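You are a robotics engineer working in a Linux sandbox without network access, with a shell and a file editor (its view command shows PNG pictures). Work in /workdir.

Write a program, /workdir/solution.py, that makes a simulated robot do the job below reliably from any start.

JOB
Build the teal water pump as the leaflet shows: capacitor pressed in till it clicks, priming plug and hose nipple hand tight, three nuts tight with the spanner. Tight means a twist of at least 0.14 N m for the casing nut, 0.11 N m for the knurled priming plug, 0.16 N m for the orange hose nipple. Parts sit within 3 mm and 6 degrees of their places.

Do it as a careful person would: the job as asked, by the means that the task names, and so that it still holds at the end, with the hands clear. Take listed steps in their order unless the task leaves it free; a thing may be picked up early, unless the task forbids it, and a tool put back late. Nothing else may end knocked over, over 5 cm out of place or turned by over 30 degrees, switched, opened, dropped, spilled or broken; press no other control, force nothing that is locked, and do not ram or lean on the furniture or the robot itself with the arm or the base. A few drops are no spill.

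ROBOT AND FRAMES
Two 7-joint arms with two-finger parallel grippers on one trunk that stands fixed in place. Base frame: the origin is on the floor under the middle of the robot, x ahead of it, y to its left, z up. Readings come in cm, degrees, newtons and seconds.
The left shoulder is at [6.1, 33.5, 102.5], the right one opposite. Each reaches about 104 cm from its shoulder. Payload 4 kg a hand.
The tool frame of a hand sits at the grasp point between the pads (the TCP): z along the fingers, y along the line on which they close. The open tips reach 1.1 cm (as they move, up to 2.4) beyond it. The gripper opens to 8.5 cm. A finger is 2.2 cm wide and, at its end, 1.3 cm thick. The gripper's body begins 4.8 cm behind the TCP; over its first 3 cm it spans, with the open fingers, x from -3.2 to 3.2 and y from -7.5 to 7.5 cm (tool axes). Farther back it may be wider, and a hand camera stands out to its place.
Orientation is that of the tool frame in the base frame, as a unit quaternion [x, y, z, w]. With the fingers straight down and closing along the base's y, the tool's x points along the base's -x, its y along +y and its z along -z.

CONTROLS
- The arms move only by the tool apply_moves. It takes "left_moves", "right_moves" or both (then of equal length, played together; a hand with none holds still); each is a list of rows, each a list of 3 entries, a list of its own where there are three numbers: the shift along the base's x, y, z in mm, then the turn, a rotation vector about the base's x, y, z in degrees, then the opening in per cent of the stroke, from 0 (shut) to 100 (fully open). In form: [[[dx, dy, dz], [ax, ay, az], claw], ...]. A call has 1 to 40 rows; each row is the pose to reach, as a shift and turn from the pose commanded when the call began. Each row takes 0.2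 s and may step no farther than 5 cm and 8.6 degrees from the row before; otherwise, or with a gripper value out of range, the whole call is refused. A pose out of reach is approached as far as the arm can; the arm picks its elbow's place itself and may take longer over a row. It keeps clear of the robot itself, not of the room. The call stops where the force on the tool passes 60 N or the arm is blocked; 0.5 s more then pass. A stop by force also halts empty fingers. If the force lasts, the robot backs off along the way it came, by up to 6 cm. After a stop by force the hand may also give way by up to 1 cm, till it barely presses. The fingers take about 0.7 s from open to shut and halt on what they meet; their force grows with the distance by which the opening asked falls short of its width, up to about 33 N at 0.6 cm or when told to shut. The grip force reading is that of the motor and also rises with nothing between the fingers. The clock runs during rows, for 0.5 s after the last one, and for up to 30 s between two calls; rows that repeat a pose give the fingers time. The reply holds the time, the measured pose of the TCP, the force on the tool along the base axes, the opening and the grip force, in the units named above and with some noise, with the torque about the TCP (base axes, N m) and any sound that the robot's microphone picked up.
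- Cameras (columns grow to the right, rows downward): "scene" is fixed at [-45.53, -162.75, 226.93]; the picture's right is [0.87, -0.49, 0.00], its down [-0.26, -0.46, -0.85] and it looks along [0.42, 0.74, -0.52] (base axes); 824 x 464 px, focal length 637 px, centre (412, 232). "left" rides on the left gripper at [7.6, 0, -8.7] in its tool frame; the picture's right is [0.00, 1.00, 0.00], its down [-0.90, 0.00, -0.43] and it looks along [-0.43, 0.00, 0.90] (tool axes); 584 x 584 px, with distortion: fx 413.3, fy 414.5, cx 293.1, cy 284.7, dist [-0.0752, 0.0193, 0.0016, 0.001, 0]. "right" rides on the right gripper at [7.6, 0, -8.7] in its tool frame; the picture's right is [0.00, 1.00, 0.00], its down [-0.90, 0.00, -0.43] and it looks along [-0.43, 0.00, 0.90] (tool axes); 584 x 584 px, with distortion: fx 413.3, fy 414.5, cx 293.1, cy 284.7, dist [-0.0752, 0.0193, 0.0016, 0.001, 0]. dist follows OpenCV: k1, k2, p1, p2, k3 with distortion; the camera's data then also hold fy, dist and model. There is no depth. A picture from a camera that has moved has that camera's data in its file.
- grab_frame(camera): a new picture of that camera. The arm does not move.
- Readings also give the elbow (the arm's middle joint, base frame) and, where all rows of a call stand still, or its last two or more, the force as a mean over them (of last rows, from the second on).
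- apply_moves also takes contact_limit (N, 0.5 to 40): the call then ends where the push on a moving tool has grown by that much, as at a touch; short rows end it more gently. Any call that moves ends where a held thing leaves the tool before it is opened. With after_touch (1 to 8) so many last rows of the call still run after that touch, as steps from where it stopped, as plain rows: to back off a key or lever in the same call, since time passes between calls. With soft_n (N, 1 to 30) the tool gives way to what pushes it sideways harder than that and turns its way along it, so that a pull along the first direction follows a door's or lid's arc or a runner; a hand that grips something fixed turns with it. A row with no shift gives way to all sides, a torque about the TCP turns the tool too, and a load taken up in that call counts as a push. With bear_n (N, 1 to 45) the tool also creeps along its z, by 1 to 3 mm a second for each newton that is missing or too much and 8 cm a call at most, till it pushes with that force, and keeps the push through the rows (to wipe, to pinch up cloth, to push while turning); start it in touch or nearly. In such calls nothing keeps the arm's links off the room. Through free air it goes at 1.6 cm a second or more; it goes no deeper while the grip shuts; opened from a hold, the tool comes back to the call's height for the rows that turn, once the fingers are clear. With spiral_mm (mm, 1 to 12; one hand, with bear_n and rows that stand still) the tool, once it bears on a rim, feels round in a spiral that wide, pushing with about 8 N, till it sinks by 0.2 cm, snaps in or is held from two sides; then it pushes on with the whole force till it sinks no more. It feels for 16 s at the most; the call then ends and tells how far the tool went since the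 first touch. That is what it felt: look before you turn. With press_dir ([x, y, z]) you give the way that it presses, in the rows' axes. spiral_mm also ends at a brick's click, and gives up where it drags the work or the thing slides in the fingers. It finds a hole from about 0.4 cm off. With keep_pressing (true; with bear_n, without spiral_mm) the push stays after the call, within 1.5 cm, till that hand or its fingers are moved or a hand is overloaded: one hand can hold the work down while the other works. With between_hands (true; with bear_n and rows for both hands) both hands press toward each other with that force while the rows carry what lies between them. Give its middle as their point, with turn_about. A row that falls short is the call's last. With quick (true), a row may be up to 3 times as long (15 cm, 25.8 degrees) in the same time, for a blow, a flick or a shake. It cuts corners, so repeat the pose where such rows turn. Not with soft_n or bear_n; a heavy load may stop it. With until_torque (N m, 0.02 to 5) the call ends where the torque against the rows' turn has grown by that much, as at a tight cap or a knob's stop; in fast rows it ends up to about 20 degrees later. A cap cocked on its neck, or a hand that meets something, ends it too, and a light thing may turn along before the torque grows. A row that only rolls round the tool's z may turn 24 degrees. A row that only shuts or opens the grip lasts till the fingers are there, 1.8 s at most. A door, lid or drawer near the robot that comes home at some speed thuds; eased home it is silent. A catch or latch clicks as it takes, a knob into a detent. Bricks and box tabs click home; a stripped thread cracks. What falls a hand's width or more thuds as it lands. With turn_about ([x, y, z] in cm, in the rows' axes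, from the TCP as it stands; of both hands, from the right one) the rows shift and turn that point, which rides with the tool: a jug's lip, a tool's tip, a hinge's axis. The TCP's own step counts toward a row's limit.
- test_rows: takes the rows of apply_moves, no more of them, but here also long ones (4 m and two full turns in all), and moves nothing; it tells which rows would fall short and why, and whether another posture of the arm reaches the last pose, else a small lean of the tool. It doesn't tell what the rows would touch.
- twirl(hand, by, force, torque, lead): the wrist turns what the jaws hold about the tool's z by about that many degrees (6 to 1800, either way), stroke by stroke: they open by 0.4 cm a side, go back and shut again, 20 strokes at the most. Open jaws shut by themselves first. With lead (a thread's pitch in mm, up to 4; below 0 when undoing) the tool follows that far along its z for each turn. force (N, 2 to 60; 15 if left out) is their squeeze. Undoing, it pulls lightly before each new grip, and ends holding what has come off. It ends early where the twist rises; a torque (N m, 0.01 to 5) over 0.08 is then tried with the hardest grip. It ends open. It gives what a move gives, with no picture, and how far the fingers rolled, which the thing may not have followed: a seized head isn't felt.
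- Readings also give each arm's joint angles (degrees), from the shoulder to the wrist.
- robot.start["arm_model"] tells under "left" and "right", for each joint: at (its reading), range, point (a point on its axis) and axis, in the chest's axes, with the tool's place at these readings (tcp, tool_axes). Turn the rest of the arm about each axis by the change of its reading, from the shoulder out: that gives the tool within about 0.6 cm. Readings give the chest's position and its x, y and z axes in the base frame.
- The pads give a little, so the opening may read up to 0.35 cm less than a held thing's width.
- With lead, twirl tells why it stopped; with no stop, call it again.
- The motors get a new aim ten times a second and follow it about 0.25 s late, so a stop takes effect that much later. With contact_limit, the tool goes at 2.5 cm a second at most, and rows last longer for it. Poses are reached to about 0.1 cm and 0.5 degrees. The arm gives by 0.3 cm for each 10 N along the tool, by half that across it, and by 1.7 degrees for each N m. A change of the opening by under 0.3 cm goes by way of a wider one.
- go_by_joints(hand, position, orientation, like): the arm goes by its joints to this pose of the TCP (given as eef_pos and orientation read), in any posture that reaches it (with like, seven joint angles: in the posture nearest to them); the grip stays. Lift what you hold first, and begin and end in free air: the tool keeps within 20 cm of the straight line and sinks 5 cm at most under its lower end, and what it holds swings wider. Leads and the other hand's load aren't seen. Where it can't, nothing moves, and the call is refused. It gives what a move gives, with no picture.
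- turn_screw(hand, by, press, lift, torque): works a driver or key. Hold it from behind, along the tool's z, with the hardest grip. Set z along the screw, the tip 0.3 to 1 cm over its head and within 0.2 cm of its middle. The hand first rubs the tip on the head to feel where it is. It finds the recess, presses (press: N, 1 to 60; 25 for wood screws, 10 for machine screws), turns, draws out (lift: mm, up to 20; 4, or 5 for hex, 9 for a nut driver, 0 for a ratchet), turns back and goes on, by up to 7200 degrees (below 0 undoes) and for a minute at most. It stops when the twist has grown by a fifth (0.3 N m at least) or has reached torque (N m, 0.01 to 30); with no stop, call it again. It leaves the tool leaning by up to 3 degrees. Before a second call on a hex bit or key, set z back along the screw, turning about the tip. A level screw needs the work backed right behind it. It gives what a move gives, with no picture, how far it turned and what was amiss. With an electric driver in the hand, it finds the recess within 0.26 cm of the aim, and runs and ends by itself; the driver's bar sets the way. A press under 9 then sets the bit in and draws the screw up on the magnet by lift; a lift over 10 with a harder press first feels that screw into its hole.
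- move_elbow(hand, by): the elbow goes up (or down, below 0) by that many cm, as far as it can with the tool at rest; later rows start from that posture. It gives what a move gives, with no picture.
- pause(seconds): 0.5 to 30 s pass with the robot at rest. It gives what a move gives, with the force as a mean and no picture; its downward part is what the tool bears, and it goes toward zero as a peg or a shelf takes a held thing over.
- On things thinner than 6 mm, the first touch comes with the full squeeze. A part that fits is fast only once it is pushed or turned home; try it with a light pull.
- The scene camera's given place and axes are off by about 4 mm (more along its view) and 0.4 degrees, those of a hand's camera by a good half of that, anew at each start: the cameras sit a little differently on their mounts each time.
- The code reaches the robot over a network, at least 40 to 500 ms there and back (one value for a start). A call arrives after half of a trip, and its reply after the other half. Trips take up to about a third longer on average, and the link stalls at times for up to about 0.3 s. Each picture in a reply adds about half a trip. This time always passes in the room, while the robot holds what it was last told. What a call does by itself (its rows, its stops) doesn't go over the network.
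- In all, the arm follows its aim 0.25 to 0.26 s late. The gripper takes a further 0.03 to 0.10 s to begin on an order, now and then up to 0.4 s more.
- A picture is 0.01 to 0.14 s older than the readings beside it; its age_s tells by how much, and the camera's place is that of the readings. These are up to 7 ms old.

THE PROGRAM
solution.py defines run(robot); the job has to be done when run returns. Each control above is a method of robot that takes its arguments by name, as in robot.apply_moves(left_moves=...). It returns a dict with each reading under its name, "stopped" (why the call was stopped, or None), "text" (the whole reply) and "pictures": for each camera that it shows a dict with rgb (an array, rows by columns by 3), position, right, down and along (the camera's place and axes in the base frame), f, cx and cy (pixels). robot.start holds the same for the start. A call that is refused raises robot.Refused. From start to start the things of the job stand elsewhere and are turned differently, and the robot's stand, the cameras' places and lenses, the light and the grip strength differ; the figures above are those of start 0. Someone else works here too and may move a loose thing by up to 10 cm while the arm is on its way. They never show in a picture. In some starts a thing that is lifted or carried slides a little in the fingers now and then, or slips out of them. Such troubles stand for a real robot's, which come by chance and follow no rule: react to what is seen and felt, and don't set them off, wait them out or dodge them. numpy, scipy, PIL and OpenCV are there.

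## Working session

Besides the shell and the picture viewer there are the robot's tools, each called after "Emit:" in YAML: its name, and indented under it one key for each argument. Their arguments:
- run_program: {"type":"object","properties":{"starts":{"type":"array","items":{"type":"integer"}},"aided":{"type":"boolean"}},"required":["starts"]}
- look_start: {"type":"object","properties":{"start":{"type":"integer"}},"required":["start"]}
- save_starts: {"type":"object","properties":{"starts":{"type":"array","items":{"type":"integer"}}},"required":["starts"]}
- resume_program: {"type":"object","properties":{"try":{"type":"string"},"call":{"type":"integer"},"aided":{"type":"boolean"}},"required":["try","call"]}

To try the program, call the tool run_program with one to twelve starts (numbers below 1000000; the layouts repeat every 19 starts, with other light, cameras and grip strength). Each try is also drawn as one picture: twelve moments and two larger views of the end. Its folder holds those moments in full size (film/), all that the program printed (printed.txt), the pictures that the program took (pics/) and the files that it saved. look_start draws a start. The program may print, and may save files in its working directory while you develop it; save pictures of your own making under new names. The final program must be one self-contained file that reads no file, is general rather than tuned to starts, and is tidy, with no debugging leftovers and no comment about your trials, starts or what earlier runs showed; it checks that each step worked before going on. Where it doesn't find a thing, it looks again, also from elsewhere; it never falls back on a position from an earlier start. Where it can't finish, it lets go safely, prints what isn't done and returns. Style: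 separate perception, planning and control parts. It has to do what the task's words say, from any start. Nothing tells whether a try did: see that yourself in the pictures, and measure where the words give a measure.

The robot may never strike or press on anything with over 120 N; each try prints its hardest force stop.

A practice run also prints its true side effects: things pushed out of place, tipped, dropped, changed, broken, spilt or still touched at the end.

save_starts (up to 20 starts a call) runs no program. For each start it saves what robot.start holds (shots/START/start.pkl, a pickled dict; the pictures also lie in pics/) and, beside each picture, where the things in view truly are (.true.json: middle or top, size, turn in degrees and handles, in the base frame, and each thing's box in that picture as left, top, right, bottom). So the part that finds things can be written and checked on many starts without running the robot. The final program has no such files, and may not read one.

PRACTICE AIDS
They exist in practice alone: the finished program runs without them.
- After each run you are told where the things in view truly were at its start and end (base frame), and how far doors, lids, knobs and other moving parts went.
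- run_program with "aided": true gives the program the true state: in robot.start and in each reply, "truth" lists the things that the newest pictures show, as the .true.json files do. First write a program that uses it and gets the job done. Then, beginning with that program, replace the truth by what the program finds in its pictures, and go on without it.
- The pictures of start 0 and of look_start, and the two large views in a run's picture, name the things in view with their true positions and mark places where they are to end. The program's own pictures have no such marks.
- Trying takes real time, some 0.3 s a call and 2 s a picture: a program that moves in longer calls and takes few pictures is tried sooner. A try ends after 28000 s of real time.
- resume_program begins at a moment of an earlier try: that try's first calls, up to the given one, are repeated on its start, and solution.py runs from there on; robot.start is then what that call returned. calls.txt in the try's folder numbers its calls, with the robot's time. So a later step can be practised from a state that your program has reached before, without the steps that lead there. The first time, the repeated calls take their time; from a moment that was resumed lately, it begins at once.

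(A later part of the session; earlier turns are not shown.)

```bash
cd /workdir; cat dev/src/50_arm.py; cat dev/src/40_plan.py | sed -n 1,260p
```

```text
# ======================================================================================
# Control
# ======================================================================================

STROKE = 8.5
SAG = 1.5                   # how far the tool may sink on its way through free air


class Arm:
    """The left arm, moved by absolute poses."""

    def __init__(self, robot):
        self.robot = robot
        self.kinematics = Kinematics(robot.start["arm_model"]["left"],
                                     np.array(robot.start["chest position"]))
        self.mount = np.eye(4)
        self.opening = STROKE
        self.heard = ""
        self.load = 0.0
        self.read(robot.start)
        self.aim = self.pose

    def read(self, reply):
        self.reply = reply
        self.pose = frame(reply["left_eef_pos"], Rotation.from_quat(reply["left_orientation"]).as_matrix())
        self.width = reply["left_width"]
        self.angles = np.array(reply["left_joint angles"])
        self.force = np.array(reply.get("left_mean force", reply["left_force"]))
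        self.torque = np.array(reply["left_wrist_torque"])
        self.stopped = reply["stopped"]
        self.heard += reply["text"]
        return self.stopped

    def call(self, control, goal=None, **arguments):
        """Runs a control, keeps track of the commanded pose, and notices a lost load."""
        stopped = self.read(getattr(self.robot, control)(**arguments))
        if goal is not None and stopped and "row's line" in stopped:
            way = goal[:3, 3] - self.aim[:3, 3]
            share = (self.pose - self.aim)[:3, 3] @ way / max(way @ way, 1e-9)
            self.aim = between(self.aim, goal, np.clip(share, 0, 1))
        elif goal is not None and not stopped and np.linalg.norm((goal - self.pose)[:3, 3]) < 1.0:
            self.aim = goal
        elif control != "pause":
            self.aim = self.pose
        if self.load and (self.width < 0.6 * self.load or "left the tool" in (stopped or "")):
            self.load = 0.0
            raise Dropped("it slipped out of the fingers")
        if "left the tool" in (stopped or ""):
            raise Failed("a move was cut short")
        return stopped

    def play(self, steps, **options):
        """Runs rows given as (shift, turn, opening) from the commanded pose."""
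        rows = [[[float(v) for v in np.multiply(shift, 10)], [float(v) for v in rotation],
                 float(np.clip(100 * opening / STROKE, 0, 100))] for shift, rotation, opening in steps]
        poses = [frame(self.aim[:3, 3] + shift,
                       Rotation.from_rotvec(rotation, degrees=True).as_matrix() @ self.aim[:3, :3])
                 for shift, rotation, _ in steps]
        room = max(ELBOW_ROOM, self.kinematics.elbow_swing(self.angles, []) + 2)
        if self.kinematics.elbow_swing(self.angles, poses) > room:
            raise Failed("the elbow would swing out too far")
        self.opening = steps[-1][2]
        return self.call("apply_moves", poses[-1], left_moves=rows, **options)

    def step(self, shift=(0, 0, 0), rotation=(0, 0, 0), pace=3.0, spin=6.0, hold=0, opening=None, **options):
        """Shifts and turns the hand in a straight line, by at most pace and spin a row."""
        shift, rotation = np.array(shift, float), np.array(rotation, float)
        opening = self.opening if opening is None else opening
        count = int(np.ceil(max(np.linalg.norm(shift) / pace, np.linalg.norm(rotation) / spin, 1e-6)))
        count = min(count, 40 - hold)
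        shares = [min(1, (k + 1) / count) for k in range(count + hold)]
        return self.play([(shift * s, rotation * s, opening) for s in shares], **options)

    def move(self, pose, **options):
        return self.step(pose[:3, 3] - self.aim[:3, 3], turn_between(self.aim, pose), **options)

    def follow(self, waypoints, **options):
        """Runs through (pose, opening) pairs, one to a row."""
        return self.play([(pose[:3, 3] - self.aim[:3, 3], turn_between(self.aim, pose), opening)
                          for pose, opening in waypoints], **options)

    def orbit(self, centre, angle, hold=0):
        """Turns the hand about an upright axis."""
        waypoints = arc(self.aim, centre, 0, angle, 1 + int(abs(angle) / 6), self.opening)
        return self.follow(waypoints + waypoints[-1:] * hold)

    def settle(self, pose, within=0.04, tries=6):
        """Moves to a pose and works off the error that the joints' friction leaves."""
        self.move(pose, pace=1.5, hold=3)
        for _ in range(tries):
            miss, twist = pose[:3, 3] - self.pose[:3, 3], turn_between(self.pose, pose)
            if self.stopped or (np.linalg.norm(miss * [1, 1, 0.5]) < within and np.linalg.norm(twist) < 0.4):
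                break
            self.step(0.6 * miss, twist if np.linalg.norm(twist) > 0.3 else 0 * twist, hold=3)

    def swing(self, pose, ahead=()):
        """Goes to a pose in free air by the joints, which also renews the posture."""
        angles = self.kinematics.posture(pose, ahead)
        if angles is None:
            raise Failed("a place is out of the arm's reach")
        self.swing_by(pose, angles, 3)

    def swing_by(self, pose, angles, splits):
        """Where the tool would sag on its way, or no way is found, it goes in halves."""
        halfway, middle, sag = self.kinematics.halfway(self.angles, angles)
        if sag < SAG or not splits:
            try:
                if self.call("go_by_joints", pose, hand="left", position=pose[:3, 3].tolist(), like=angles.tolist(),
                             orientation=Rotation.from_matrix(pose[:3, :3]).as_quat().tolist()):
                    raise Failed("the arm met something on its way")
                return
            except self.robot.Refused:
                if not splits:
                    raise
        self.swing_by(halfway, middle, splits - 1)
        self.swing_by(pose, angles, splits - 1)

    def travel(self, pose, clear, ahead=()):
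        """Goes up to the clear height, across, and down to the pose."""
        if self.pose[2, 3] < clear - 0.5:
            self.move(self.kinematics.aloft(self.pose, clear))
        self.swing(self.kinematics.aloft(pose, clear), [pose, *ahead])
        if np.linalg.norm(self.pose[:3, 3] - pose[:3, 3]) > 0.3:
            self.move(pose, pace=0.5, contact_limit=12)
        if self.stopped:
            raise Failed("the hand met something on its way")

    def lower(self, depth, force, pace=0.1):
        """Goes straight down; tells whether it touched something."""
        return self.step(-UP * depth, pace=pace, contact_limit=force)

    def feel(self, force):
        """Presses down, feels round in a small spiral for the way in, and pushes on."""
        row = [[0, 0, 0], [0, 0, 0], 100 * self.opening / STROKE]
        self.call("apply_moves", left_moves=[row] * 3, bear_n=force, spiral_mm=2.5, press_dir=[0, 0, -1])

    def grip(self, opening):
        self.load = 0.0
        self.step(opening=opening, hold=1)
        return self.width

    def twist(self, centre):
        """The torque with which the hand turns a thing clockwise about an upright axis."""
        return float(self.torque[2] + np.cross(self.pose[:3, 3] - centre, self.force)[2] / 100)

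    def sidestep(self):
        """The shift that would ease a sideways push on the resting tool, if there is one."""
        push = self.force * [1, 1, 0]
        return np.clip(0.03 * push, -0.12, 0.12) * (np.linalg.norm(push) > 1.2)

    def relax(self, centre):
        """Takes the sideways push and the twist about an upright axis off the resting tool."""
        for _ in range(4):
            twist, aside = self.twist(centre), self.sidestep()
            if abs(twist) < 0.07 and not aside.any():
                return
            self.follow([(shifted(turned(self.aim, 7 * twist, centre), aside), self.opening)] * 4)

    def wait(self, seconds=0.5):
        self.call("pause", seconds=seconds)

    def look(self):
        self.wait()
        picture = self.robot.grab_frame(camera="left")["pictures"]["left"]
        return View(picture, self.pose, self.width, self.mount)


# ======================================================================================
# Planning
# ======================================================================================

CAMERA_AT = np.array([7.6, 0.0, -8.7])
CAMERA_LOOK = unit([-0.43, 0.0, 0.903])
LEVEL_TILT = 25.5           # at this lean of the hand its camera looks straight down
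HAND_BODY = ((-3.8, 3.8), (-3.8, 3.8), (-14.0, -4.8))
HAND_CAMERA = ((5.0, 10.0), (-2.2, 2.2), (-11.5, -7.5))
HAND_WRIST = ((-5.0, 5.0), (-5.0, 5.0), (-35.0, -16.0))
WRIST_BACK = 30.95
WRIST_REACH = 72.3
TEST_PANEL = box_points(((81.0, 95.0), (-13.0, 0.8), (0.0, 12.0)), 8)        # fixed on the bench
ELBOW_ROOM = 8.0            # how far outboard of the shoulder the elbow may go
WRIST_LIMIT = ((37.0, 51.0), (45.0, 56.3))      # x, and the y beyond which the forearm meets door frame or wall


def view_pose(target, distance, yaw=0.0, tilt=LEVEL_TILT):
    """The hand's pose from which its camera looks at a point."""
    axes = hand_axes(yaw, tilt)
    return frame(target - axes @ (distance * CAMERA_LOOK + CAMERA_AT), axes)


def pinch(point, width, yaw, tilt, depth):
    """The hand's pose with a point between the pads, so far behind the tips."""
    axes = hand_axes(yaw, tilt)
    return frame(point - axes[:, 2] * (tip_reach(width) - depth), axes)


def hand_points(pose, opening):
    return place(pose, np.vstack([box_points(box, 4) for box in (*finger_boxes(opening), HAND_BODY, HAND_CAMERA)]))


@dataclass
class Grip:
    """Where the fingers take a part: its width there, and the height of the tips' lowest corner."""
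    width: float
    low: float
    tilt: float = 0.0
    depth: float = 0.4      # how far behind the tips the pads cross the part's axis
    spare: float = 1.6      # how much wider the fingers open to reach round it
    offset: tuple = (0, 0)  # of the fingers from the part's axis: toward the camera, and to the left
    yaw: float = 0.0        # of the hand on the part
    period: float = 0.0     # the turn after which the same grip fits again; 0 for any

    def pose(self, foot, yaw, tilt=None):
        tilt = self.tilt if tilt is None else tilt
        height = self.low + self.depth * np.cos(np.radians(tilt)) + 1.1 * np.sin(np.radians(abs(tilt)))
        return pinch(foot + turn(UP, yaw) @ [*self.offset, height], self.width, yaw, tilt, self.depth)

    def yaws(self, pose):
        if not self.period:
            return np.arange(-90.0, 91.0, 5.0)
        return wrap(yaw_of(pose) + self.yaw + np.arange(0, 360, self.period))


@dataclass
class Seat:
    """Where a part goes, in the housing's frame."""
    part: Part
    grip: Grip
    foot: np.ndarray        # where its foot ends
    entry: float            # the height of its foot where it begins to go on
    period: float = 0.0     # the turn after which it fits again; 0 for any
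    look: Part = None       # how the pump looks from then on, if that changes
    reach: float = 0.0      # if not 0, the height down to which its foot is carried
    slack: float = 0.3      # how far short of that it may stop
    proud: float = 0.4      # how much too high it may look in its place
    twist: float = 0.0      # for a screwed fitting, the torque to give it


CUP_GRIP = Grip(3.68, 3.9, 28, 0.95, 1.8)
SPANNER_GRIP = Grip(1.35, -0.3, spare=1.05, offset=(-7.6, 0), yaw=180, period=360)

CAPACITOR_SEAT = Seat(CAPACITOR, Grip(3.0, 3.1, 25, 1.1), CUP * [1, 1, 0] + UP * 4.3, CUP[2], proud=1.4)
ROTOR_SEAT = Seat(ROTOR, Grip(1.2, 9.4, 28, 1.6, 2.0), UP * 3.0, 9.8)
BEARING_SEAT = Seat(BEARING, Grip(3.2, 0.15), UP * 11.2, SHAFT_TOP)
SHIELD_SEAT = Seat(SHIELD, Grip(4.15, 2.13), UP * 10.8, SHAFT_TOP, 120, SHIELDED)
GASKET_SEAT = Seat(GASKET, Grip(1.0, -0.45, spare=0.7, offset=(0, -4.0), yaw=-90, period=360),
                   UP * 12.4, 13.9, look=GASKETED, reach=14.15)
SEAL_SEAT = Seat(SEAL, Grip(2.4, 0.3), UP * 13.4, SHAFT_TOP)
IMPELLER_SEAT = Seat(IMPELLER, Grip(5.85, 0.08, spare=1.35, yaw=-6.5, period=60), UP * 14.8, SHAFT_TOP, 360)
CASING_SEAT = Seat(CASING, Grip(3.5, 4.55, 22, 0.55), UP * 12.58, STUD_TOP + 0.15, 360, CLOSED)
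PLUG_SEAT = Seat(PLUG, Grip(2.2, 1.05), PLUG_PORT + UP * 11.8, 17.55,
                 reach=17.3, slack=0.6, proud=0.6, twist=0.17)
NIPPLE_SEAT = Seat(NIPPLE, Grip(3.3, 1.2), NIPPLE_PORT + UP * 11.78, 18.75,
                   reach=18.45, slack=0.6, proud=0.7, twist=0.225)

NUT_FOOT = 13.58
NUT_SEATS = {angle: Seat(NUT, Grip(1.3, 0.1, spare=1.0, period=60), polar(STUD_CIRCLE, angle, NUT_FOOT),
                         STUD_TOP, 180, reach=14.33, slack=0.42) for angle in STUD_ANGLES}
NUT_OFFSET = 0.6            # the pads stand this far outward of a nut that they turn, to clear the casing
NUT_STROKE = 60.0
NUT_STROKES = 36            # from the start of the thread to the seat
NUT_EASE = 45.0             # a nut is turned back so far from its seat, lest it tip the casing
NUT_SHUT, NUT_LOOSE = 0.9, 1.9
NUT_TWIST = 0.26
SPANNER_PLAY = 12.0         # how far the spanner turns on a nut that is already tight
SPANNER_ROOM = {0.0: (-80, 112), 120.0: (-112, 112), -120.0: (-112, 80)}   # from a stud's outward line
FITTING_LEAD = 0.17
FIRST_TURN = 130.0          # that starts a fitting's thread
LIFT_SPARE = 1.5            # how much wider than a fallen part the fingers open

STACKING_PLACE = upright((73.5, 30.3, 0), 0.0)
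SCREWING_PLACE = upright((69.7, 36.5, 0), -66.0)
PARKING_PLACE = np.array([52.0, 30.0, 28.0])
TOW_PIVOT = np.array([1.7, 0.0, 0.0])
TOW_TURN = 36.0


def clearance(pose, opening, obstacles):
    """How far the hand stays from things given as points with all below them solid."""
    near = obstacles[np.linalg.norm((obstacles - pose[:3, 3])[:, :2], axis=1) < 14]
    apart = hand_points(pose, opening)[:, None] - near
    return float(np.maximum(np.linalg.norm(apart[..., :2], axis=2), apart[..., 2]).min(initial=9.0))


def choose_grasp(kinematics, grip, pose, obstacles, goal=None, period=0.0, shun=(), ground=None):
    """The hand's yaw and lean for taking a part, so that it can also be brought to a goal.

    shun: grasps that have failed.
    ground: what stands round a part that is not on its holder.
    """
    foot, opening, options = pose[:3, 3], grip.width + grip.spare, []
    heading = kinematics.heading(foot) if period else max(0.0, kinematics.heading(foot))
    for lean in (0, 6, 12, 20):
        tilt, yaws = grip.tilt + lean, grip.yaws(pose)
        levels = [grip.pose(foot, yaw, tilt) for yaw in yaws]
        hands = np.array([hand_points(tipping(pose) @ level, opening) for level in levels])
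        overlaps = ground.overlap(hands) if ground else np.zeros(len(yaws))
        for yaw, level, hand, overlap in zip(yaws, levels, hands, overlaps - overlaps.min()):
            grasp = tipping(pose) @ level
            poses = [raised(grasp, 4)]
            cost = 2000 * (lean + overlap) + wrap(yaw - heading * bool(tilt)) ** 2
            cost += 2e4 * (hand_points(level, opening)[:, 2].min() - hand[:, 2].min())
            if goal is not None and period:
                carried = upright(goal[:3, 3], yaw_of(pose) + wrap(yaw_of(goal) - yaw_of(pose), period))
                poses.append(raised(carried @ inverse(pose) @ grasp, 3))
                cost += yaw_of(poses[1]) ** 2
            if all(kinematics.reaches(p) and abs(yaw_of(p)) < 125 for p in poses):
                cost += 1e5 * max(0.0, 0.6 - clearance(grasp, opening, obstacles))
                cost += 5e4 * sum(abs(wrap(yaw - yaw_of(other), 180)) < 25 for other in shun)
                options.append((cost, yaw, tilt))
        for cost, yaw, tilt in sorted(options)[:6]:
            grasp = tipping(pose) @ grip.pose(foot, yaw, tilt)
            if (cost < 2000 * (lean + 6) or lean == 20) and kinematics.can_descend(grasp, foot[2] + 22):
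                return yaw, tilt
    raise Failed("it lies out of the arm's reach")


class Ground:
    """How high things stand on the bench: the holders, the known things, and the walls."""

    def __init__(self, maps, earlier, bodies, bench):
        def shows(test, pictures):
            return np.any([test(image) & clear for image, clear in pictures], 0)

        holders = ~shows(is_mat, maps) & (~shows(is_mat, earlier) | shows(is_wood, maps))
        heights = 1.5 * cv2.medianBlur(holders.astype(np.uint8), 5)
        for points in (*bodies, TEST_PANEL + UP * bench):
            hull = cv2.convexHull(self.cells(points)[:, ::-1].astype(np.int32))
            patch = cv2.fillConvexPoly(np.zeros_like(heights), hull, points[:, 2].max() - bench)
            heights = np.maximum(heights, cv2.dilate(patch, np.ones((7, 7))))
        heights[MAP_XS > 88.0] = heights[:, MAP_YS > 60.0] = 99.0
        self.bench, self.tops = bench, bench + heights

    @staticmethod
    def cells(points):
        cells = np.round((points[..., :2] - [MAP_XS[0], MAP_YS[0]]) / MAP_STEP).astype(int)
        return np.clip(cells, 0, [len(MAP_XS) - 1, len(MAP_YS) - 1])

    def overlap(self, points):
        """How deep points reach into things, summed."""
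        cells = self.cells(points)
        return np.clip(self.tops[cells[..., 0], cells[..., 1]] + 0.1 - points[..., 2], 0, 2).sum(-1)


@dataclass
class Lift:
    """A way to take a fallen part, and the lean of the hand that sets it down again."""
    grasp: np.ndarray
    width: float
    tilt: float
    cost: float

    def points(self, pose):
        return np.vstack([hand_points(pose, self.width + LIFT_SPARE), place(pose, box_points(HAND_WRIST, 5))])


def waist(part, pose):
    """The middle of a part's thickest piece, and its width."""
    radius, low, high = max(part.solid.cylinders)
    return place(pose, UP * (low + high) / 2), 2 * radius


def lifts(part, pose):
    """Ways to turn a fallen part: upright if the hand can lean that far, else only onto its side."""
    (point, width), axis = waist(part, pose), pose[:3, 2]
    tipping_angle = np.degrees(np.arctan2(part.solid.cylinders[0][0], part.height / 2))
    settles = tipping_angle - 8 if tipping_angle > 45 else 0.0      # from this lean it drops onto its foot
    ends = ((0, settles, 0), (90, 0, 40), (-90, 0, 40))
    period = 180 if part.solid.reversible else 360
    yaws = np.arange(-150, 151, 30) if axis[2] < -0.9 else bearing_of(axis) + np.array([0, 180])
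    rolls = (0, -12, 12, -22, 22) if abs(axis[2]) < 0.45 else (0,)
    for yaw, tilt, depth in itertools.product(yaws, (-35, -28, -14, 0, 14, 28, 45, 62), (1.0, 0.6, 0.25)):
        lean = np.degrees(np.arctan2(axis @ polar(1, yaw), axis[2]))
        for (end, slack, cost), turns, roll in itertools.product(ends, (-period, 0, period), rolls):
            needed = tilt + lean + turns - end
            setting = np.clip(np.clip(needed, -28, 62), needed - slack, needed + slack)
            if -35 <= setting <= 78 and not (end and part is IMPELLER):
                cost += max(0, setting - 62) + 0.1 * (abs(tilt) + abs(needed - setting)) + 0.6 * abs(roll) - 4 * depth
                yield Lift(turned(pinch(point, width, yaw, tilt, depth), roll, point, axis), width, setting, cost)
    if abs(axis[2]) < 0.45 and 2 < part.height < 6.5:
        for side, tilt, depth in itertools.product((90, -90), (-20, 0, 20, 40), (0.8, 0.3)):
            grasp = pinch(place(pose, UP * part.height / 2), part.height, bearing_of(axis) + side, tilt, depth)
            yield Lift(grasp, part.height, tilt, 50 + 0.1 * abs(tilt) - 4 * depth)


def choose_lift(kinematics, part, pose, ground, shun, clear):
    """The best way to take a fallen part; shun: grasps that have failed."""
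    def cost(lift):
        again = sum(np.linalg.norm(turn_between(lift.grasp, grasp)) < 13 for grasp in shun)
        return lift.cost + 1000 * again + 8 * ground.overlap(lift.points(lift.grasp))

    options = [lift for lift in lifts(part, pose)
               if all(hand_points(lift.grasp, lift.width + spare)[:, 2].min() > ground.bench + 0.05
                      for spare in (0, LIFT_SPARE))]
    for lift in sorted(options, key=cost):
        if kinematics.can_descend(lift.grasp, clear):
            return lift
    raise Failed("it lies out of the arm's reach")


def choose_drag(kinematics, part, pose, ground, clear):
    """The pose of the shut fingers on top of a part that can't be taken, and a shift that draws it into the open."""
    body = place(pose, part.solid.edges.points if part.solid else part.body)
    middle = waist(part, pose)[0] if part.solid else pose[:3, 3]
    foot, top = np.r_[middle[:2], body[:, 2].min()], np.ptp(body[:, 2])
    room = np.vstack([ring(part.radius + margin, 0.2).points for margin in (1.0, 2.5, 4.0)]) + foot
    lengths = (4.0, 8.0) if foot[2] < ground.bench + 0.6 else (4.0,)
    options = []
    for yaw, tilt in itertools.product(range(-120, 121, 30), (15, 35, 60)):
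        hand = Grip(0.0, top, tilt, 0.0, offset=(0.8 * np.cos(np.radians(tilt)), 0)).pose(foot, yaw)
        swept = np.vstack([hand_points(hand, 0.0), place(hand, box_points(HAND_WRIST, 5)), body + 0.3 * UP])
        for length, direction in itertools.product(lengths, range(0, 360, 20)):
            shift = polar(length, direction)
            plumb = pinch(foot + shift + 6 * UP, 0.0, 0.0, 0.0, 0.0)
            cost = sum(ground.overlap(swept + share * shift) for share in (0, 0.15, 0.4, 0.7, 1))
            cost += 0.5 * ground.overlap(room + shift) + 12 * gap(plumb, kinematics.within_reach(plumb))
            if kinematics.reaches(shifted(hand, shift)) and foot[0] + shift[0] > 52:
                options.append((cost + 0.2 * tilt + 0.03 * abs(yaw) + length, hand, shift))
    for _, hand, shift in sorted(options, key=lambda option: option[0])[:300]:
        if kinematics.can_descend(hand, clear):
            return hand, shift
    raise Failed("it lies out of the arm's reach")


def choose_spot(kinematics, part, pose, lift, ground, clear):
    """The hand's pose that sets a lifted part down on the bare mat, with room to take it up again."""
    spots = np.array(list(itertools.product(np.arange(51, 80, 1.5), np.arange(4, 56, 1.5), [ground.bench])))
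```

```bash
cd /workdir; cat dev/src/40_plan.py | sed -n 260,470p; cat dev/e.py
```

```text
    spots = np.array(list(itertools.product(np.arange(51, 80, 1.5), np.arange(4, 56, 1.5), [ground.bench])))
    options = []
    for yaw in range(-140, 141, 20):
        hand = frame(rotation=hand_axes(yaw, lift.tilt))
        rest = hand @ inverse(lift.grasp) @ pose
        (point, width), edges = waist(part, rest), place(rest, part.solid.edges.points)
        origin = np.r_[point[:2], edges[:, 2].min()]
        hand, point, edges = shifted(hand, -origin), point - origin, edges - origin
        lying = 80 < lean_of(rest) < 100
        again = pinch(point, width, bearing_of(rest[:3, 2]) * lying, -28 * lying, 0.3)
        if abs(yaw_of(again)) > 150:
            continue
        points = np.vstack([lift.points(hand), lift.points(again), edges, ring(part.radius + 0.8, 0.2).points])
        for spot, overlap in zip(spots, ground.overlap(points + spots[:, None])):
            if kinematics.reaches(shifted(again, spot + 5 * UP)):
                cost = 8 * overlap + 0.03 * abs(yaw) + 0.1 * gap(frame(spot), pose)
                options.append((cost, shifted(hand, spot)))
    for _, hand in sorted(options, key=lambda option: option[0])[:300]:
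        if kinematics.can_descend(hand, clear):
            return hand
    raise Failed("there is no room to set it down")


def standoff(pose, distance):
    """A pose short of another from which the camera sees past the held part."""
    yaw = yaw_of(pose)
    back = shifted(pose, polar(-distance, yaw, 1.5))
    return turned(back, -15 if lean_of(pose) > 168 else 0, back[:3, 3], polar(1, yaw + 90))


def arc(pose, centre, start, end, rows, opening):
    """Waypoints that turn the hand about an upright axis."""
    return [(turned(pose, start + (end - start) * (k + 1) / rows, centre), opening) for k in range(rows)]


def nut_hand(centre, outward):
    """The hand's pose at the start of a stroke on a nut, with its tips just over the casing's ear."""
    grip = Grip(1.3, NUT_FOOT + 0.13, offset=(NUT_OFFSET if abs(wrap(outward)) < 90 else -NUT_OFFSET, 0))
    return grip.pose(centre, wrap(outward, 180) + NUT_STROKE / 2)


def nut_stroke(start, centre, done=0.0, rows=3):
    """Waypoints that turn a nut, with a light push onto its thread."""
    return arc(raised(start, -0.04), centre, -done, -NUT_STROKE, rows, NUT_SHUT)


def nut_regrip(start, centre):
    """Waypoints that open the fingers, turn them back and shut them on the next pair of flats."""
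    back = arc(start, centre, -NUT_STROKE, 0, 3, NUT_LOOSE)
    return [(nut_stroke(start, centre)[-1][0], NUT_LOOSE), *back, back[-1], (start, NUT_SHUT)]


def tow_path(start, goal):
    """Poses of the pump while it is drawn by its cup like a trailer: swivel, roll, swivel."""
    goal = upright([*goal[:2, 3], start[2, 3]], yaw_of(goal))
    first, last = place(start, TOW_PIVOT), place(goal, TOW_PIVOT)
    heading = yaw_of(start) + wrap(bearing_of(first - last) - yaw_of(start), 180)
    corners = [start, goal]
    if abs(place(inverse(start), last)[1]) > 1.6:
        corners[1:1] = [upright(pivot - turn(UP, heading) @ TOW_PIVOT, heading) for pivot in (first, last)]
    poses = []
    for a, b in zip(corners, corners[1:]):
        count = 1 + int(np.linalg.norm(place(b, CUP) - place(a, CUP)) / 0.5)
        poses += [between(a, b, (k + 1) / count) for k in range(count)]
    return list(itertools.takewhile(lambda p: abs(wrap(yaw_of(p) - yaw_of(start))) <= TOW_TURN, poses))[:37]


def stands_at(pump, goal):
    """Whether the pump stands near enough to a working place."""
    x, y = (pump - goal)[:2, 3]
    return -0.8 < x < 0.65 and abs(y) < 2.2 and abs(wrap(yaw_of(pump) - yaw_of(goal))) < 5.5


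def workable(kinematics, pump):
    """Whether the fingers and the spanner can get at all three nuts."""
    hands = [nut_hand(place(pump, polar(STUD_CIRCLE, angle)), yaw_of(pump) + angle) for angle in STUD_ANGLES]
    return (gap(pump, SCREWING_PLACE) < 4.0 and abs(wrap(yaw_of(pump) - yaw_of(SCREWING_PLACE))) < 16
            and all(kinematics.reaches(raised(hand, 2.0)) for hand in hands)
            and all(spanner_sweep(kinematics, pump, angle) for angle in STUD_ANGLES))


def wiggle(start, centre, radius):
    """Waypoints that circle outward and back while they rock about an upright axis."""
    rocked = [turned(start, 3.0 * np.sin(k * np.pi / 2.5), centre) for k in range(1, 31)]
    return [(shifted(pose, polar(radius * np.sin(k * np.pi / 30), 45 * k)), 0.0) for k, pose in enumerate(rocked, 1)]


def rocking(start, centre, rise, angle):
    """Waypoints that rise while they rock about an upright axis."""
    shares = np.linspace(0, 1, 25 if angle else 11)[1:]
    return [(raised(turned(start, angle * np.sin(8 * np.pi * share), centre), rise * share), 0.0) for share in shares]


def spanner_sweep(kinematics, pump, angle):
    """The directions of the handle, first and last, between which a nut can be turned, or None."""
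    outward = yaw_of(pump) + angle
    centre = place(pump, polar(STUD_CIRCLE, angle, STUD_TOP + 1.0))
    low, high = SPANNER_ROOM[angle]
    runs = [[]]
    for handle in outward + np.arange(high, low - 1, -2.0):
        pose = SPANNER_GRIP.pose(centre, handle + 180)
        if kinematics.reaches(pose) and abs(yaw_of(pose)) < 106:
            runs[-1].append(handle)
        elif runs[-1]:
            runs.append([])
    handles = max(runs, key=len)
    if len(handles) < 31:
        return None
    sweeps = [(handles[k], handles[min(k + 35, len(handles) - 1)]) for k in range(max(1, len(handles) - 35))]
    first, last = min(sweeps, key=lambda sweep: abs(wrap(np.mean(sweep) + 180)))
    return max(first, last + 67), last


def between(start, end, share):
    rotation = Rotation.from_rotvec(turn_between(start, end) * share, degrees=True).as_matrix()
    return frame(start[:3, 3] + share * (end[:3, 3] - start[:3, 3]), rotation @ start[:3, :3])


class Kinematics:
    """The arm's chain of joints, to choose postures with the elbow up and inboard."""

    def __init__(self, model, chest):
        self.rest, self.range = np.array(model["at"]), np.array(model["range"])
        self.points, self.axes = np.array(model["point"]) + chest, unit(model["axis"])
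        self.tool = frame(np.array(model["tcp"]) + chest, np.array(model["tool_axes"]).T)
        self.shoulder = self.points[1]

    def forward(self, angles):
        rotations = Rotation.from_rotvec(self.axes * (angles - self.rest)[:, None], degrees=True).as_matrix()
        link, points, axes = np.eye(4), [], []
        for point, axis, rotation in zip(self.points, self.axes, rotations):
            points.append(place(link, point))
            axes.append(link[:3, :3] @ axis)
            link = link @ frame(point - rotation @ point, rotation)
        return link @ self.tool, np.array(points), np.array(axes)

    def correction(self, angles, pose, joints):
        """The least change of some joints that brings the tool to a pose, and the miss before it."""
        tool, points, axes = self.forward(angles)
        miss = np.r_[pose[:3, 3] - tool[:3, 3], 30 * np.radians(turn_between(tool, pose))]
        jacobian = np.c_[np.cross(axes, tool[:3, 3] - points), 30 * axes].T * joints
        step = np.degrees(jacobian.T @ np.linalg.solve(jacobian @ jacobian.T + 2 * np.eye(6), miss))
        return step * min(1, 20 / (np.abs(step).max() + 1e-9)), np.abs(miss).max()

    def solve(self, pose, swivel):
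        angles = np.array([0, 45, swivel, 60, 0, 60, np.clip(-yaw_of(pose), -165, 165)], float)
        for _ in range(80):
            step, miss = self.correction(angles, pose, np.arange(7) != 2)
            if miss < 0.05:
                return angles
            angles = np.clip(angles + step, self.range[:, 0] + 2, self.range[:, 1] - 2)
        return None

    def elbow_swing(self, angles, poses):
        """How far the elbow gets outboard of the shoulder while the tool goes through the poses."""
        here, points, _ = self.forward(angles)
        widest = points[3, 1]
        for pose in poses:
            count = 1 + int(np.linalg.norm(turn_between(here, pose)) / 5 + np.linalg.norm((pose - here)[:3, 3]) / 2)
            for k in range(count):
                angles = angles + self.correction(angles, between(here, pose, (k + 1) / count), 1)[0]
            here = pose
            widest = max(widest, self.forward(angles)[1][3, 1])
        return widest - self.shoulder[1]

    def posture(self, pose, ahead=()):
        """Joint angles for a pose that keep the elbow inboard, also through the poses ahead."""
        best, least = None, ELBOW_ROOM - 1.5
        for swivel in range(10, 80, 10):
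            angles = self.solve(pose, swivel)
            swing = np.inf if angles is None else self.elbow_swing(angles, ahead)
            if swing < 3.0:
                return angles
            if swing < least:
                best, least = angles, swing
        return best

    def halfway(self, start, end):
        """A pose and its joint angles midway between two postures, and how far the tool would sag there."""
        middle = (start + end) / 2
        first, tool, last = (self.forward(angles)[0] for angles in (start, middle, end))
        pose = self.within_reach(frame((first + last)[:3, 3] / 2, tool[:3, :3]))
        return pose, middle, min(first[2, 3], last[2, 3]) - tool[2, 3]

    def can_descend(self, pose, clear):
        """Whether the hand gets down to a pose from the clear height, with the wrist bent."""
        above = raised(pose, 4)
        angles = self.posture(self.aloft(above, clear), [above, pose]) if self.reaches(above) else None
        return angles is not None and abs(angles[5]) > 15 and abs(angles[6]) < 165

    def aloft(self, pose, clear):
        return self.within_reach(raised(pose, max(0.0, clear - pose[2, 3])))

    def reaches(self, pose):
        wrist = place(pose, [0, 0, -WRIST_BACK])
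        return np.linalg.norm(wrist - self.shoulder) < WRIST_REACH and wrist[1] < np.interp(wrist[0], *WRIST_LIMIT)

    def heading(self, point):
        return bearing_of(point - self.shoulder)

    def within_reach(self, pose):
        """The pose, drawn off the wall and toward the shoulder on its level as far as needed."""
        for _ in range(200):
            wrist = place(pose, [0, 0, -WRIST_BACK])
            pose = shifted(pose, [0, min(0.0, np.interp(wrist[0], *WRIST_LIMIT) - 0.01 - wrist[1]), 0])
            if self.reaches(pose):
                break
            pose = shifted(pose, polar(-0.2, self.heading(wrist)))
        return pose

T=(62,8); FL=(70,8,-28)
def bear(arm,force,rows=None):
    still=[[0,0,0],[0,0,0],100*arm.opening/STROKE]
    arm.call('apply_moves',left_moves=rows or [still]*12,bear_n=force,press_dir=[0,0,-1])
def wig_rows(arm,r=1.2,a=1.5):
    return [[[float(v) for v in polar(r*np.sin(k*np.pi/36),40*k)],[0,0,float(a*np.sin(k*np.pi/6))],100*arm.opening/STROKE] for k in range(1,37)]
def pull_test(job,tag):
    arm=job.arm; out=[]; z0=arm.pose[2,3]
    for k in range(12):
        arm.step(UP*0.1,hold=3); out.append((round(arm.pose[2,3]-z0,2),round(float(arm.force[2]),1)))
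        if arm.force[2]<-12 or (len(out)>3 and out[-4][1]<-6): break
    say('PULL',tag,'FAST' if arm.force[2]<-12 else 'free',[f for _,f in out[-4:]]); fast=arm.force[2]<-12
    arm.lower(1.2,12 if fast else 9,0.08); return fast
def probe(job,centre,start,tag):
    arm=job.arm; job.reach_round(start,NUT_LOOSE,[turned(start,-60,centre)]); arm.move(start); arm.grip(NUT_SHUT); out=[]; done=0
    for stroke in range(14):
        for k in range(10):
            arm.orbit(centre,-6,hold=2); out.append(arm.twist(centre)); done=6*(k+1)
            if len(out)>1 and out[-1]+out[-2]>0.15 and out[-1]>0.06: break
        else:
            arm.follow(nut_regrip(start,centre),quick=True); job.strokes+=1; done=0; continue
        break
    arm.look(); tr=[t for t in DEV['lasttruth'] or [] if 'nut' in t['name'] and t['centre'][2]>85]
    say('PROBE',tag,'total',60*job.strokes+done,[int(100*t) for t in out[-7:]],[(t['centre'][2],t['yaw']) for t in tr],'pump',round(yaw_of(job.pump)))
    total=60*job.strokes+done
    arm.orbit(centre,done)
    for _ in range(2):
        arm.grip(NUT_LOOSE); arm.orbit(centre,-60); arm.grip(NUT_SHUT); arm.orbit(centre,60); job.strokes-=1
    arm.grip(NUT_LOOSE); job.withdraw(); return total
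def nut_down(job,angle=0.0,n=32):
    arm=job.arm; thing=job.thing(NUT)
    def put():
        if not job.carried: job.fetch(thing,NUT_SEATS[angle].grip)
        job.set_on(NUT_SEATS[angle],angle+yaw_of(arm.pose@thing.held)-yaw_of(arm.pose))
    job.attempt('nut',put,tries=4)
    centre=np.r_[(arm.pose@thing.held)[:2,3],job.bench]; job.strokes=0; job.part_with(); job.things.remove(thing)
    start=nut_hand(centre,yaw_of(job.pump)+angle)
    job.reach_round(start,NUT_LOOSE,[turned(start,-60,centre)]); arm.move(start); arm.grip(NUT_SHUT)
    while job.strokes<n:
        if arm.pose[2,3]>start[2,3]+0.14: arm.grip(NUT_LOOSE); arm.settle(raised(start,-0.03),0.05,2); arm.grip(NUT_SHUT)
        arm.follow((nut_stroke(start,centre)+nut_regrip(start,centre))*2,quick=True); job.strokes+=2
    return centre,start
def treat(job,kind):
    arm=job.arm; job.overview()
    if kind[0]=='p':
        top=pinch(place(job.pump,[0,0,18.7]),1.2,0,0,0); arm.grip(1.2); arm.travel(raised(top,2),job.clear(),[top]); arm.lower(3,4); bear(arm,int(kind[1:]))
    else:
        g=Grip(3.5,4.8,0,0.55).pose(place(job.pump,[0,0,12.58]),0); arm.grip(5.1); arm.travel(raised(g,3),job.clear(),[g]); arm.move(g,pace=0.3,contact_limit=6); arm.settle(g,0.05,3); arm.grip(0)
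        if kind=='w': bear(arm,6); bear(arm,6,wig_rows(arm))
        if kind=='l': pull_test(job,'nut on')
        arm.grip(5.1)
    arm.step(UP*4)
def experiment(robot,kind,treats,limit):
    job=_make(robot); arm=job.arm; steps=job.steps()
    if kind=='bare':
        job.attempt(*steps[0]); job.attempt('tow',job.tow,STACKING_PLACE); job.attempt('tow',job.tow,SCREWING_PLACE); job.height=15
        centre,start=nut_down(job,0.0,30); probe(job,centre,start,'bare'); return job
    for s in steps[:8]: job.attempt(*s)
    if kind!='B':
        so=job.set_on
        def set_on(seat,key=0.0):
            so(seat,key); del job.set_on; log('FOOT',job.foot_height())
            if kind=='A':
                for tag in ('none',15,30,'w'):
                    if tag=='w': bear(arm,8); bear(arm,8,wig_rows(arm))
                    elif tag!='none': bear(arm,tag)
                    if pull_test(job,tag): break
            if kind in 'AP': bear(arm,30)
            if kind=='W': bear(arm,6); bear(arm,6,wig_rows(arm))
        def stack():
            job.set_on=set_on; job.stack(CASING_SEAT,SCREWING_PLACE)
        job.attempt('casing',stack,tries=4); job.__dict__.pop('set_on',None)
    else: job.attempt(*steps[8])
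    centre,start=nut_down(job,0.0,34); first=probe(job,centre,start,kind)
    for t in treats:
        if _time.time()-DEV['t0']>limit: break
        treat(job,t); total=probe(job,centre,start,t)
        if total<first-25: break
    return job
PLANS={
 2:[(ROTOR,'rise'),(PLUG,FL),(CAPACITOR,'transit'),(NIPPLE,'transit'),(CASING,'rise'),(SEAL,'transit')],
 9:[(ROTOR,'rise'),(NUT,'transit'),(PLUG,'transit'),(CASING,'transit'),(IMPELLER,'transit'),(BEARING,'transit')],
 5:[(PLUG,'transit'),(CAPACITOR,'transit'),(NIPPLE,'transit'),(SHIELD,'transit'),(NUT,'transit'),(SPANNER,'transit')],
}
EXP={1:('A',['p40','w']),3:('A',['w','p40']),4:('B',['p15','p40','w','l']),6:('B',['w','p15','p40','l']),7:('B',['p40','l','w']),
     8:('P',['w','l']),11:('W',['p40','l']),12:('P',['l','w']),13:('bare',[])}
def body(robot):
    k=which_start(robot); log('START',k)
    if k in PLANS: drills(robot,PLANS[k],k,2000)
    else: experiment(robot,*EXP[k],2400)
DEV['body']=body
```

```bash
cd /workdir; ls runs | tail -30; cat dev/nuts.py; cat dev/tw.py
```

```text
029_start3
029_start4
029_start5
029_start6
029_start7
029_start9
030_start10
030_start19
030_start2
030_start23
030_start25
030_start26
030_start27
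030_start30
030_start33
030_start35
030_start5
030_start9
031_start1
031_start11
031_start12
031_start13
031_start2
031_start3
031_start4
031_start5
031_start6
031_start7
031_start8
031_start9
# true yaw of the nuts on the studs over time: python3 dev/nuts.py 030_start30
import re,sys
for run in sys.argv[1:]:
    print(run); last={}; out=''
    for l in open(f'/workdir/runs/{run}/log.txt'):
        if l.startswith('STEP') and 9<=int(l.split()[1])<=16: out+='\n'+l.split(' call')[0][5:]+':'
        if 'TURNED' in l: out+=' [T'+l.split(']')[0].split()[-1].strip('[')+']'
        if ' pull ' in l: out+=' ='+l.split()[-1][0]
        if 'picture' in l:
            for m in re.finditer(r'(nut|housing|casing) \[([\d.]+),([\d.]+),([\d.]+)\] y(\S+) t(\w+)',l):
                x,y,z,yaw=map(float,m.group(2,3,4,5))
                if m[1]=='nut' and z>86:
                    k=1 if y<33 else 2 if y>38.2 and x>70 else 3
                    if last.get(k)!=(z,yaw): out+=f" n{k}:{yaw:.0f}@{z}"
                    last[k]=(z,yaw)
                if m[1]=='housing' and last.get('h')!=yaw and out.count('\n'): out+=f" H{yaw:.0f}"; last['h']=yaw
    print(out)
# compact trace of the tightening phase: python3 dev/tw.py 030_start30
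import re,sys
for run in sys.argv[1:]:
    L=open(f'/workdir/runs/{run}/log.txt').read().split('\n'); on=False; out=''; seen={}
    for l in L:
        if l.startswith('STEP 12'): on=True
        if l.startswith('STEP 16'): break
        if not on: continue
        if l.startswith('STEP'): out+='\n'+l[:34]
        elif l.startswith('PRINT'): out+='\n  !!'+l[6:].split(': ')[-1]
        elif 'in_hand' in l: m=re.search(r' l(\S+) change p(\[.*?\]) r(\[.*?\])',l); out+=f"\n  hold l{m[1]}"
        elif ' twist ' in l: out+=f" {100*float(l.split()[-1]):.0f}"
        elif ' pull ' in l: out+=' ='+l.split()[-1][0]
        elif 'TURNED' in l: out+=' TURNED '+l.split(']')[0].split()[-1].strip('[')
        elif 'corner' in l: out+=' a' if not out.endswith('a') else 'a'
        elif "'contact_limit': 2.5" in l: out+=' upX' if 'stopped' in l else ' up.\n   '
        elif "'contact_limit': 3}" in l: out+=' wig'+('X' if 'stopped' in l else '')
        elif 'picture' in l and ' T ' in l and '-t' in sys.argv[0:1]: pass
    print(run,out)
```

```bash
cd /workdir; for s in 3 4 7 8 11 12 13; do echo == $s; cat runs/031_start$s/printed.txt | cut -c1-220 | head -20; done; ls runs/031_start3
```

```text
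== 3
PULL none free [-7.0, -7.1, -7.7, -7.1]
PULL 15 free [-1.6, -5.0, -7.0, -7.0]
PULL 30 free [10.6, 10.5, 9.8, 8.8]
PULL w free [-7.0, -7.2, -6.9, -6.7]
casing: the hand is caught on something
Traceback (most recent call last):
  File "solution.py", line 2427, in run
    try: (DEV.get('body') or _run)(spy)
         ~~~~~~~~~~~~~~~~~~~~~~~~~^^^^^
  File "solution.py", line 2563, in body
    else: experiment(robot,*EXP[k],2400)
          ~~~~~~~~~~^^^^^^^^^^^^^^^^^^^^
  File "solution.py", line 2547, in experiment
    centre,start=nut_down(job,0.0,34); first=probe(job,centre,start,kind)
                                             ~~~~~^^^^^^^^^^^^^^^^^^^^^^^
  File "solution.py", line 2491, in probe
    arm.orbit(centre,-6,hold=2); out.append(arm.twist(centre)); done=6*(k+1)
    ~~~~~~~~~^^^^^^^^^^^^^^^^^^
  File "solution.py", line 1347, in orbit
    return self.follow(waypoints + waypoints[-1:] * hold)
== 4
nut: it slipped out of the fingers
PROBE B total 2352 [5, 3, 1, 4, 3, 8, 8] [(87.8, -14.0)] pump -63
PROBE p15 total 2304 [4, 0, 2, 4, 7, 7, 12] [(87.9, 36.0)] pump -64
rss 418 real 2478 calls 583 t 1170.2 cpu 101
== 7
PROBE B total 2388 [5, 9, 3, 7, 3, 7, 9] [(87.8, 11.0)] pump -65
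Traceback (most recent call last):
  File "solution.py", line 2427, in run
    try: (DEV.get('body') or _run)(spy)
         ~~~~~~~~~~~~~~~~~~~~~~~~~^^^^^
  File "solution.py", line 2563, in body
    else: experiment(robot,*EXP[k],2400)
          ~~~~~~~~~~^^^^^^^^^^^^^^^^^^^^
  File "solution.py", line 2550, in experiment
    treat(job,t); total=probe(job,centre,start,t)
                        ~~~~~^^^^^^^^^^^^^^^^^^^^
  File "solution.py", line 2491, in probe
    arm.orbit(centre,-6,hold=2); out.append(arm.twist(centre)); done=6*(k+1)
    ~~~~~~~~~^^^^^^^^^^^^^^^^^^
  File "solution.py", line 1347, in orbit
    return self.follow(waypoints + waypoints[-1:] * hold)
           ~~~~~~~~~~~^^^^^^^^^^^^^^^^^^^^^^^^^^^^^^^^^^^
  File "solution.py", line 1341, in follow
    return self.play([(pose[:3, 3] - self.aim[:3, 3], turn_between(self.aim, pose), opening)
           ~~~~~~~~~^^^^^^^^^^^^^^^^^^^^^^^^^^^^^^^^^^^^^^^^^^^^^^^^^^^^^^^^^^^^^^^^^^^^^^^^
== 8
casing: the hand is caught on something
PROBE P total 2322 [3, 3, 4, 7, 5, 7, 8] [(87.8, 75.0)] pump -65
PROBE w total 2328 [1, 6, 6, 1, 7, 7, 8] [(87.8, 69.0)] pump -66
rss 422 real 2676 calls 523 t 1147.2 cpu 79
== 11
fitting the impeller: it slipped out of the fingers
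Traceback (most recent call last):
  File "solution.py", line 2427, in run
    try: (DEV.get('body') or _run)(spy)
         ~~~~~~~~~~~~~~~~~~~~~~~~~^^^^^
  File "solution.py", line 2563, in body
    else: experiment(robot,*EXP[k],2400)
          ~~~~~~~~~~^^^^^^^^^^^^^^^^^^^^
  File "solution.py", line 2547, in experiment
    centre,start=nut_down(job,0.0,34); first=probe(job,centre,start,kind)
                                             ~~~~~^^^^^^^^^^^^^^^^^^^^^^^
  File "solution.py", line 2491, in probe
    arm.orbit(centre,-6,hold=2); out.append(arm.twist(centre)); done=6*(k+1)
    ~~~~~~~~~^^^^^^^^^^^^^^^^^^
  File "solution.py", line 1347, in orbit
    return self.follow(waypoints + waypoints[-1:] * hold)
           ~~~~~~~~~~~^^^^^^^^^^^^^^^^^^^^^^^^^^^^^^^^^^^
  File "solution.py", line 1341, in follow
    return self.play([(pose[:3, 3] - self.aim[:3, 3], turn_between(self.aim, pose), opening)
           ~~~~~~~~~^^^^^^^^^^^^^^^^^^^^^^^^^^^^^^^^^^^^^^^^^^^^^^^^^^^^^^^^^^^^^^^^^^^^^^^^
== 12
fitting the end shield: it slipped out of the fingers
fitting the end shield: a move was cut short
casing: the hand is caught on something
PROBE P total 2358 [3, 2, 6, 7, 1, 7, 8] [(87.8, 39.0)] pump -66
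PULL nut on FAST [-6.6, -9.5, -11.4, -12.8]
PROBE l total 2370 [4, 6, 5, 6, 1, 4, 12] [(87.8, 27.0)] pump -66
rss 422 real 2662 calls 574 t 1171.3 cpu 87
== 13
PROBE bare total 2172 [0, 0, 0, 3, 3, 9, 13] [(87.9, -132.0)] pump -64
rss 241 real 780 calls 199 t 507.5 cpu 41
calls.txt
ck
film
film.png
log.txt
maps.pkl
pics
printed.txt
shots.pkl
solution.py
```

```bash
cd /workdir; for s in 3 7 11; do echo == $s; grep -n "twist\|left the tool" runs/031_start$s/log.txt | tail -40 | awk '{printf "%s ", $NF}' | cut -c1-900; echo; tail -8 runs/031_start$s/log.txt | cut -c1-260; done
```

```text
== 3
-0.002 0.005 -0.003 0.009 -0.008 0.017 0.017 0.017 0.039 0.029 0.018 -0.006 0.013 0.009 0.004 0.035 0.015 0.004 -0.052 0.031 0.020 0.019 -0.008 0.021 0.017 0.032 0.002 -0.007 -0.018 0.016 0.006 0.046 0.033 -0.018 0.075 -0.001 0.038 -0.013 one done=6*(k+1) 

  File "solution.py", line 1325, in play
    return self.call("apply_moves", poses[-1], left_moves=rows, **options)
           ~~~~~~~~~^^^^^^^^^^^^^^^^^^^^^^^^^^^^^^^^^^^^^^^^^^^^^^^^^^^^^^
  File "solution.py", line 1311, in call
    raise Failed("a move was cut short")
<run_path>.Failed: a move was cut short

PRINT rss 417 real 2497 calls 515 t 1025.1 cpu 80
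== 7
0.041 -0.038 0.022 0.062 0.084 0.061 0.053 -0.004 0.012 0.051 0.027 0.039 -0.004 0.051 0.061 0.037 0.064 0.038 0.058 0.092 0.033 0.073 0.037 0.078 0.091 0.018 -0.002 -0.006 0.004 0.027 0.006 -0.011 0.001 0.018 0.030 0.005 0.019 0.039 one done=6*(k+1) 

  File "solution.py", line 1325, in play
    return self.call("apply_moves", poses[-1], left_moves=rows, **options)
           ~~~~~~~~~^^^^^^^^^^^^^^^^^^^^^^^^^^^^^^^^^^^^^^^^^^^^^^^^^^^^^^
  File "solution.py", line 1311, in call
    raise Failed("a move was cut short")
<run_path>.Failed: a move was cut short

PRINT rss 424 real 2305 calls 519 t 1066.2 cpu 81
== 11
one 0.016 -0.017 0.002 0.022 0.009 -0.001 -0.000 -0.007 -0.008 -0.011 -0.024 0.023 0.008 -0.043 -0.026 -0.027 0.010 0.011 0.038 -0.029 -0.008 -0.005 -0.013 0.032 -0.008 0.033 0.025 0.040 0.051 0.025 0.030 0.043 0.006 0.045 0.035 one done=6*(k+1) 

  File "solution.py", line 1325, in play
    return self.call("apply_moves", poses[-1], left_moves=rows, **options)
           ~~~~~~~~~^^^^^^^^^^^^^^^^^^^^^^^^^^^^^^^^^^^^^^^^^^^^^^^^^^^^^^
  File "solution.py", line 1311, in call
    raise Failed("a move was cut short")
<run_path>.Failed: a move was cut short

PRINT rss 434 real 2003 calls 470 t 968.3 cpu 89
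```

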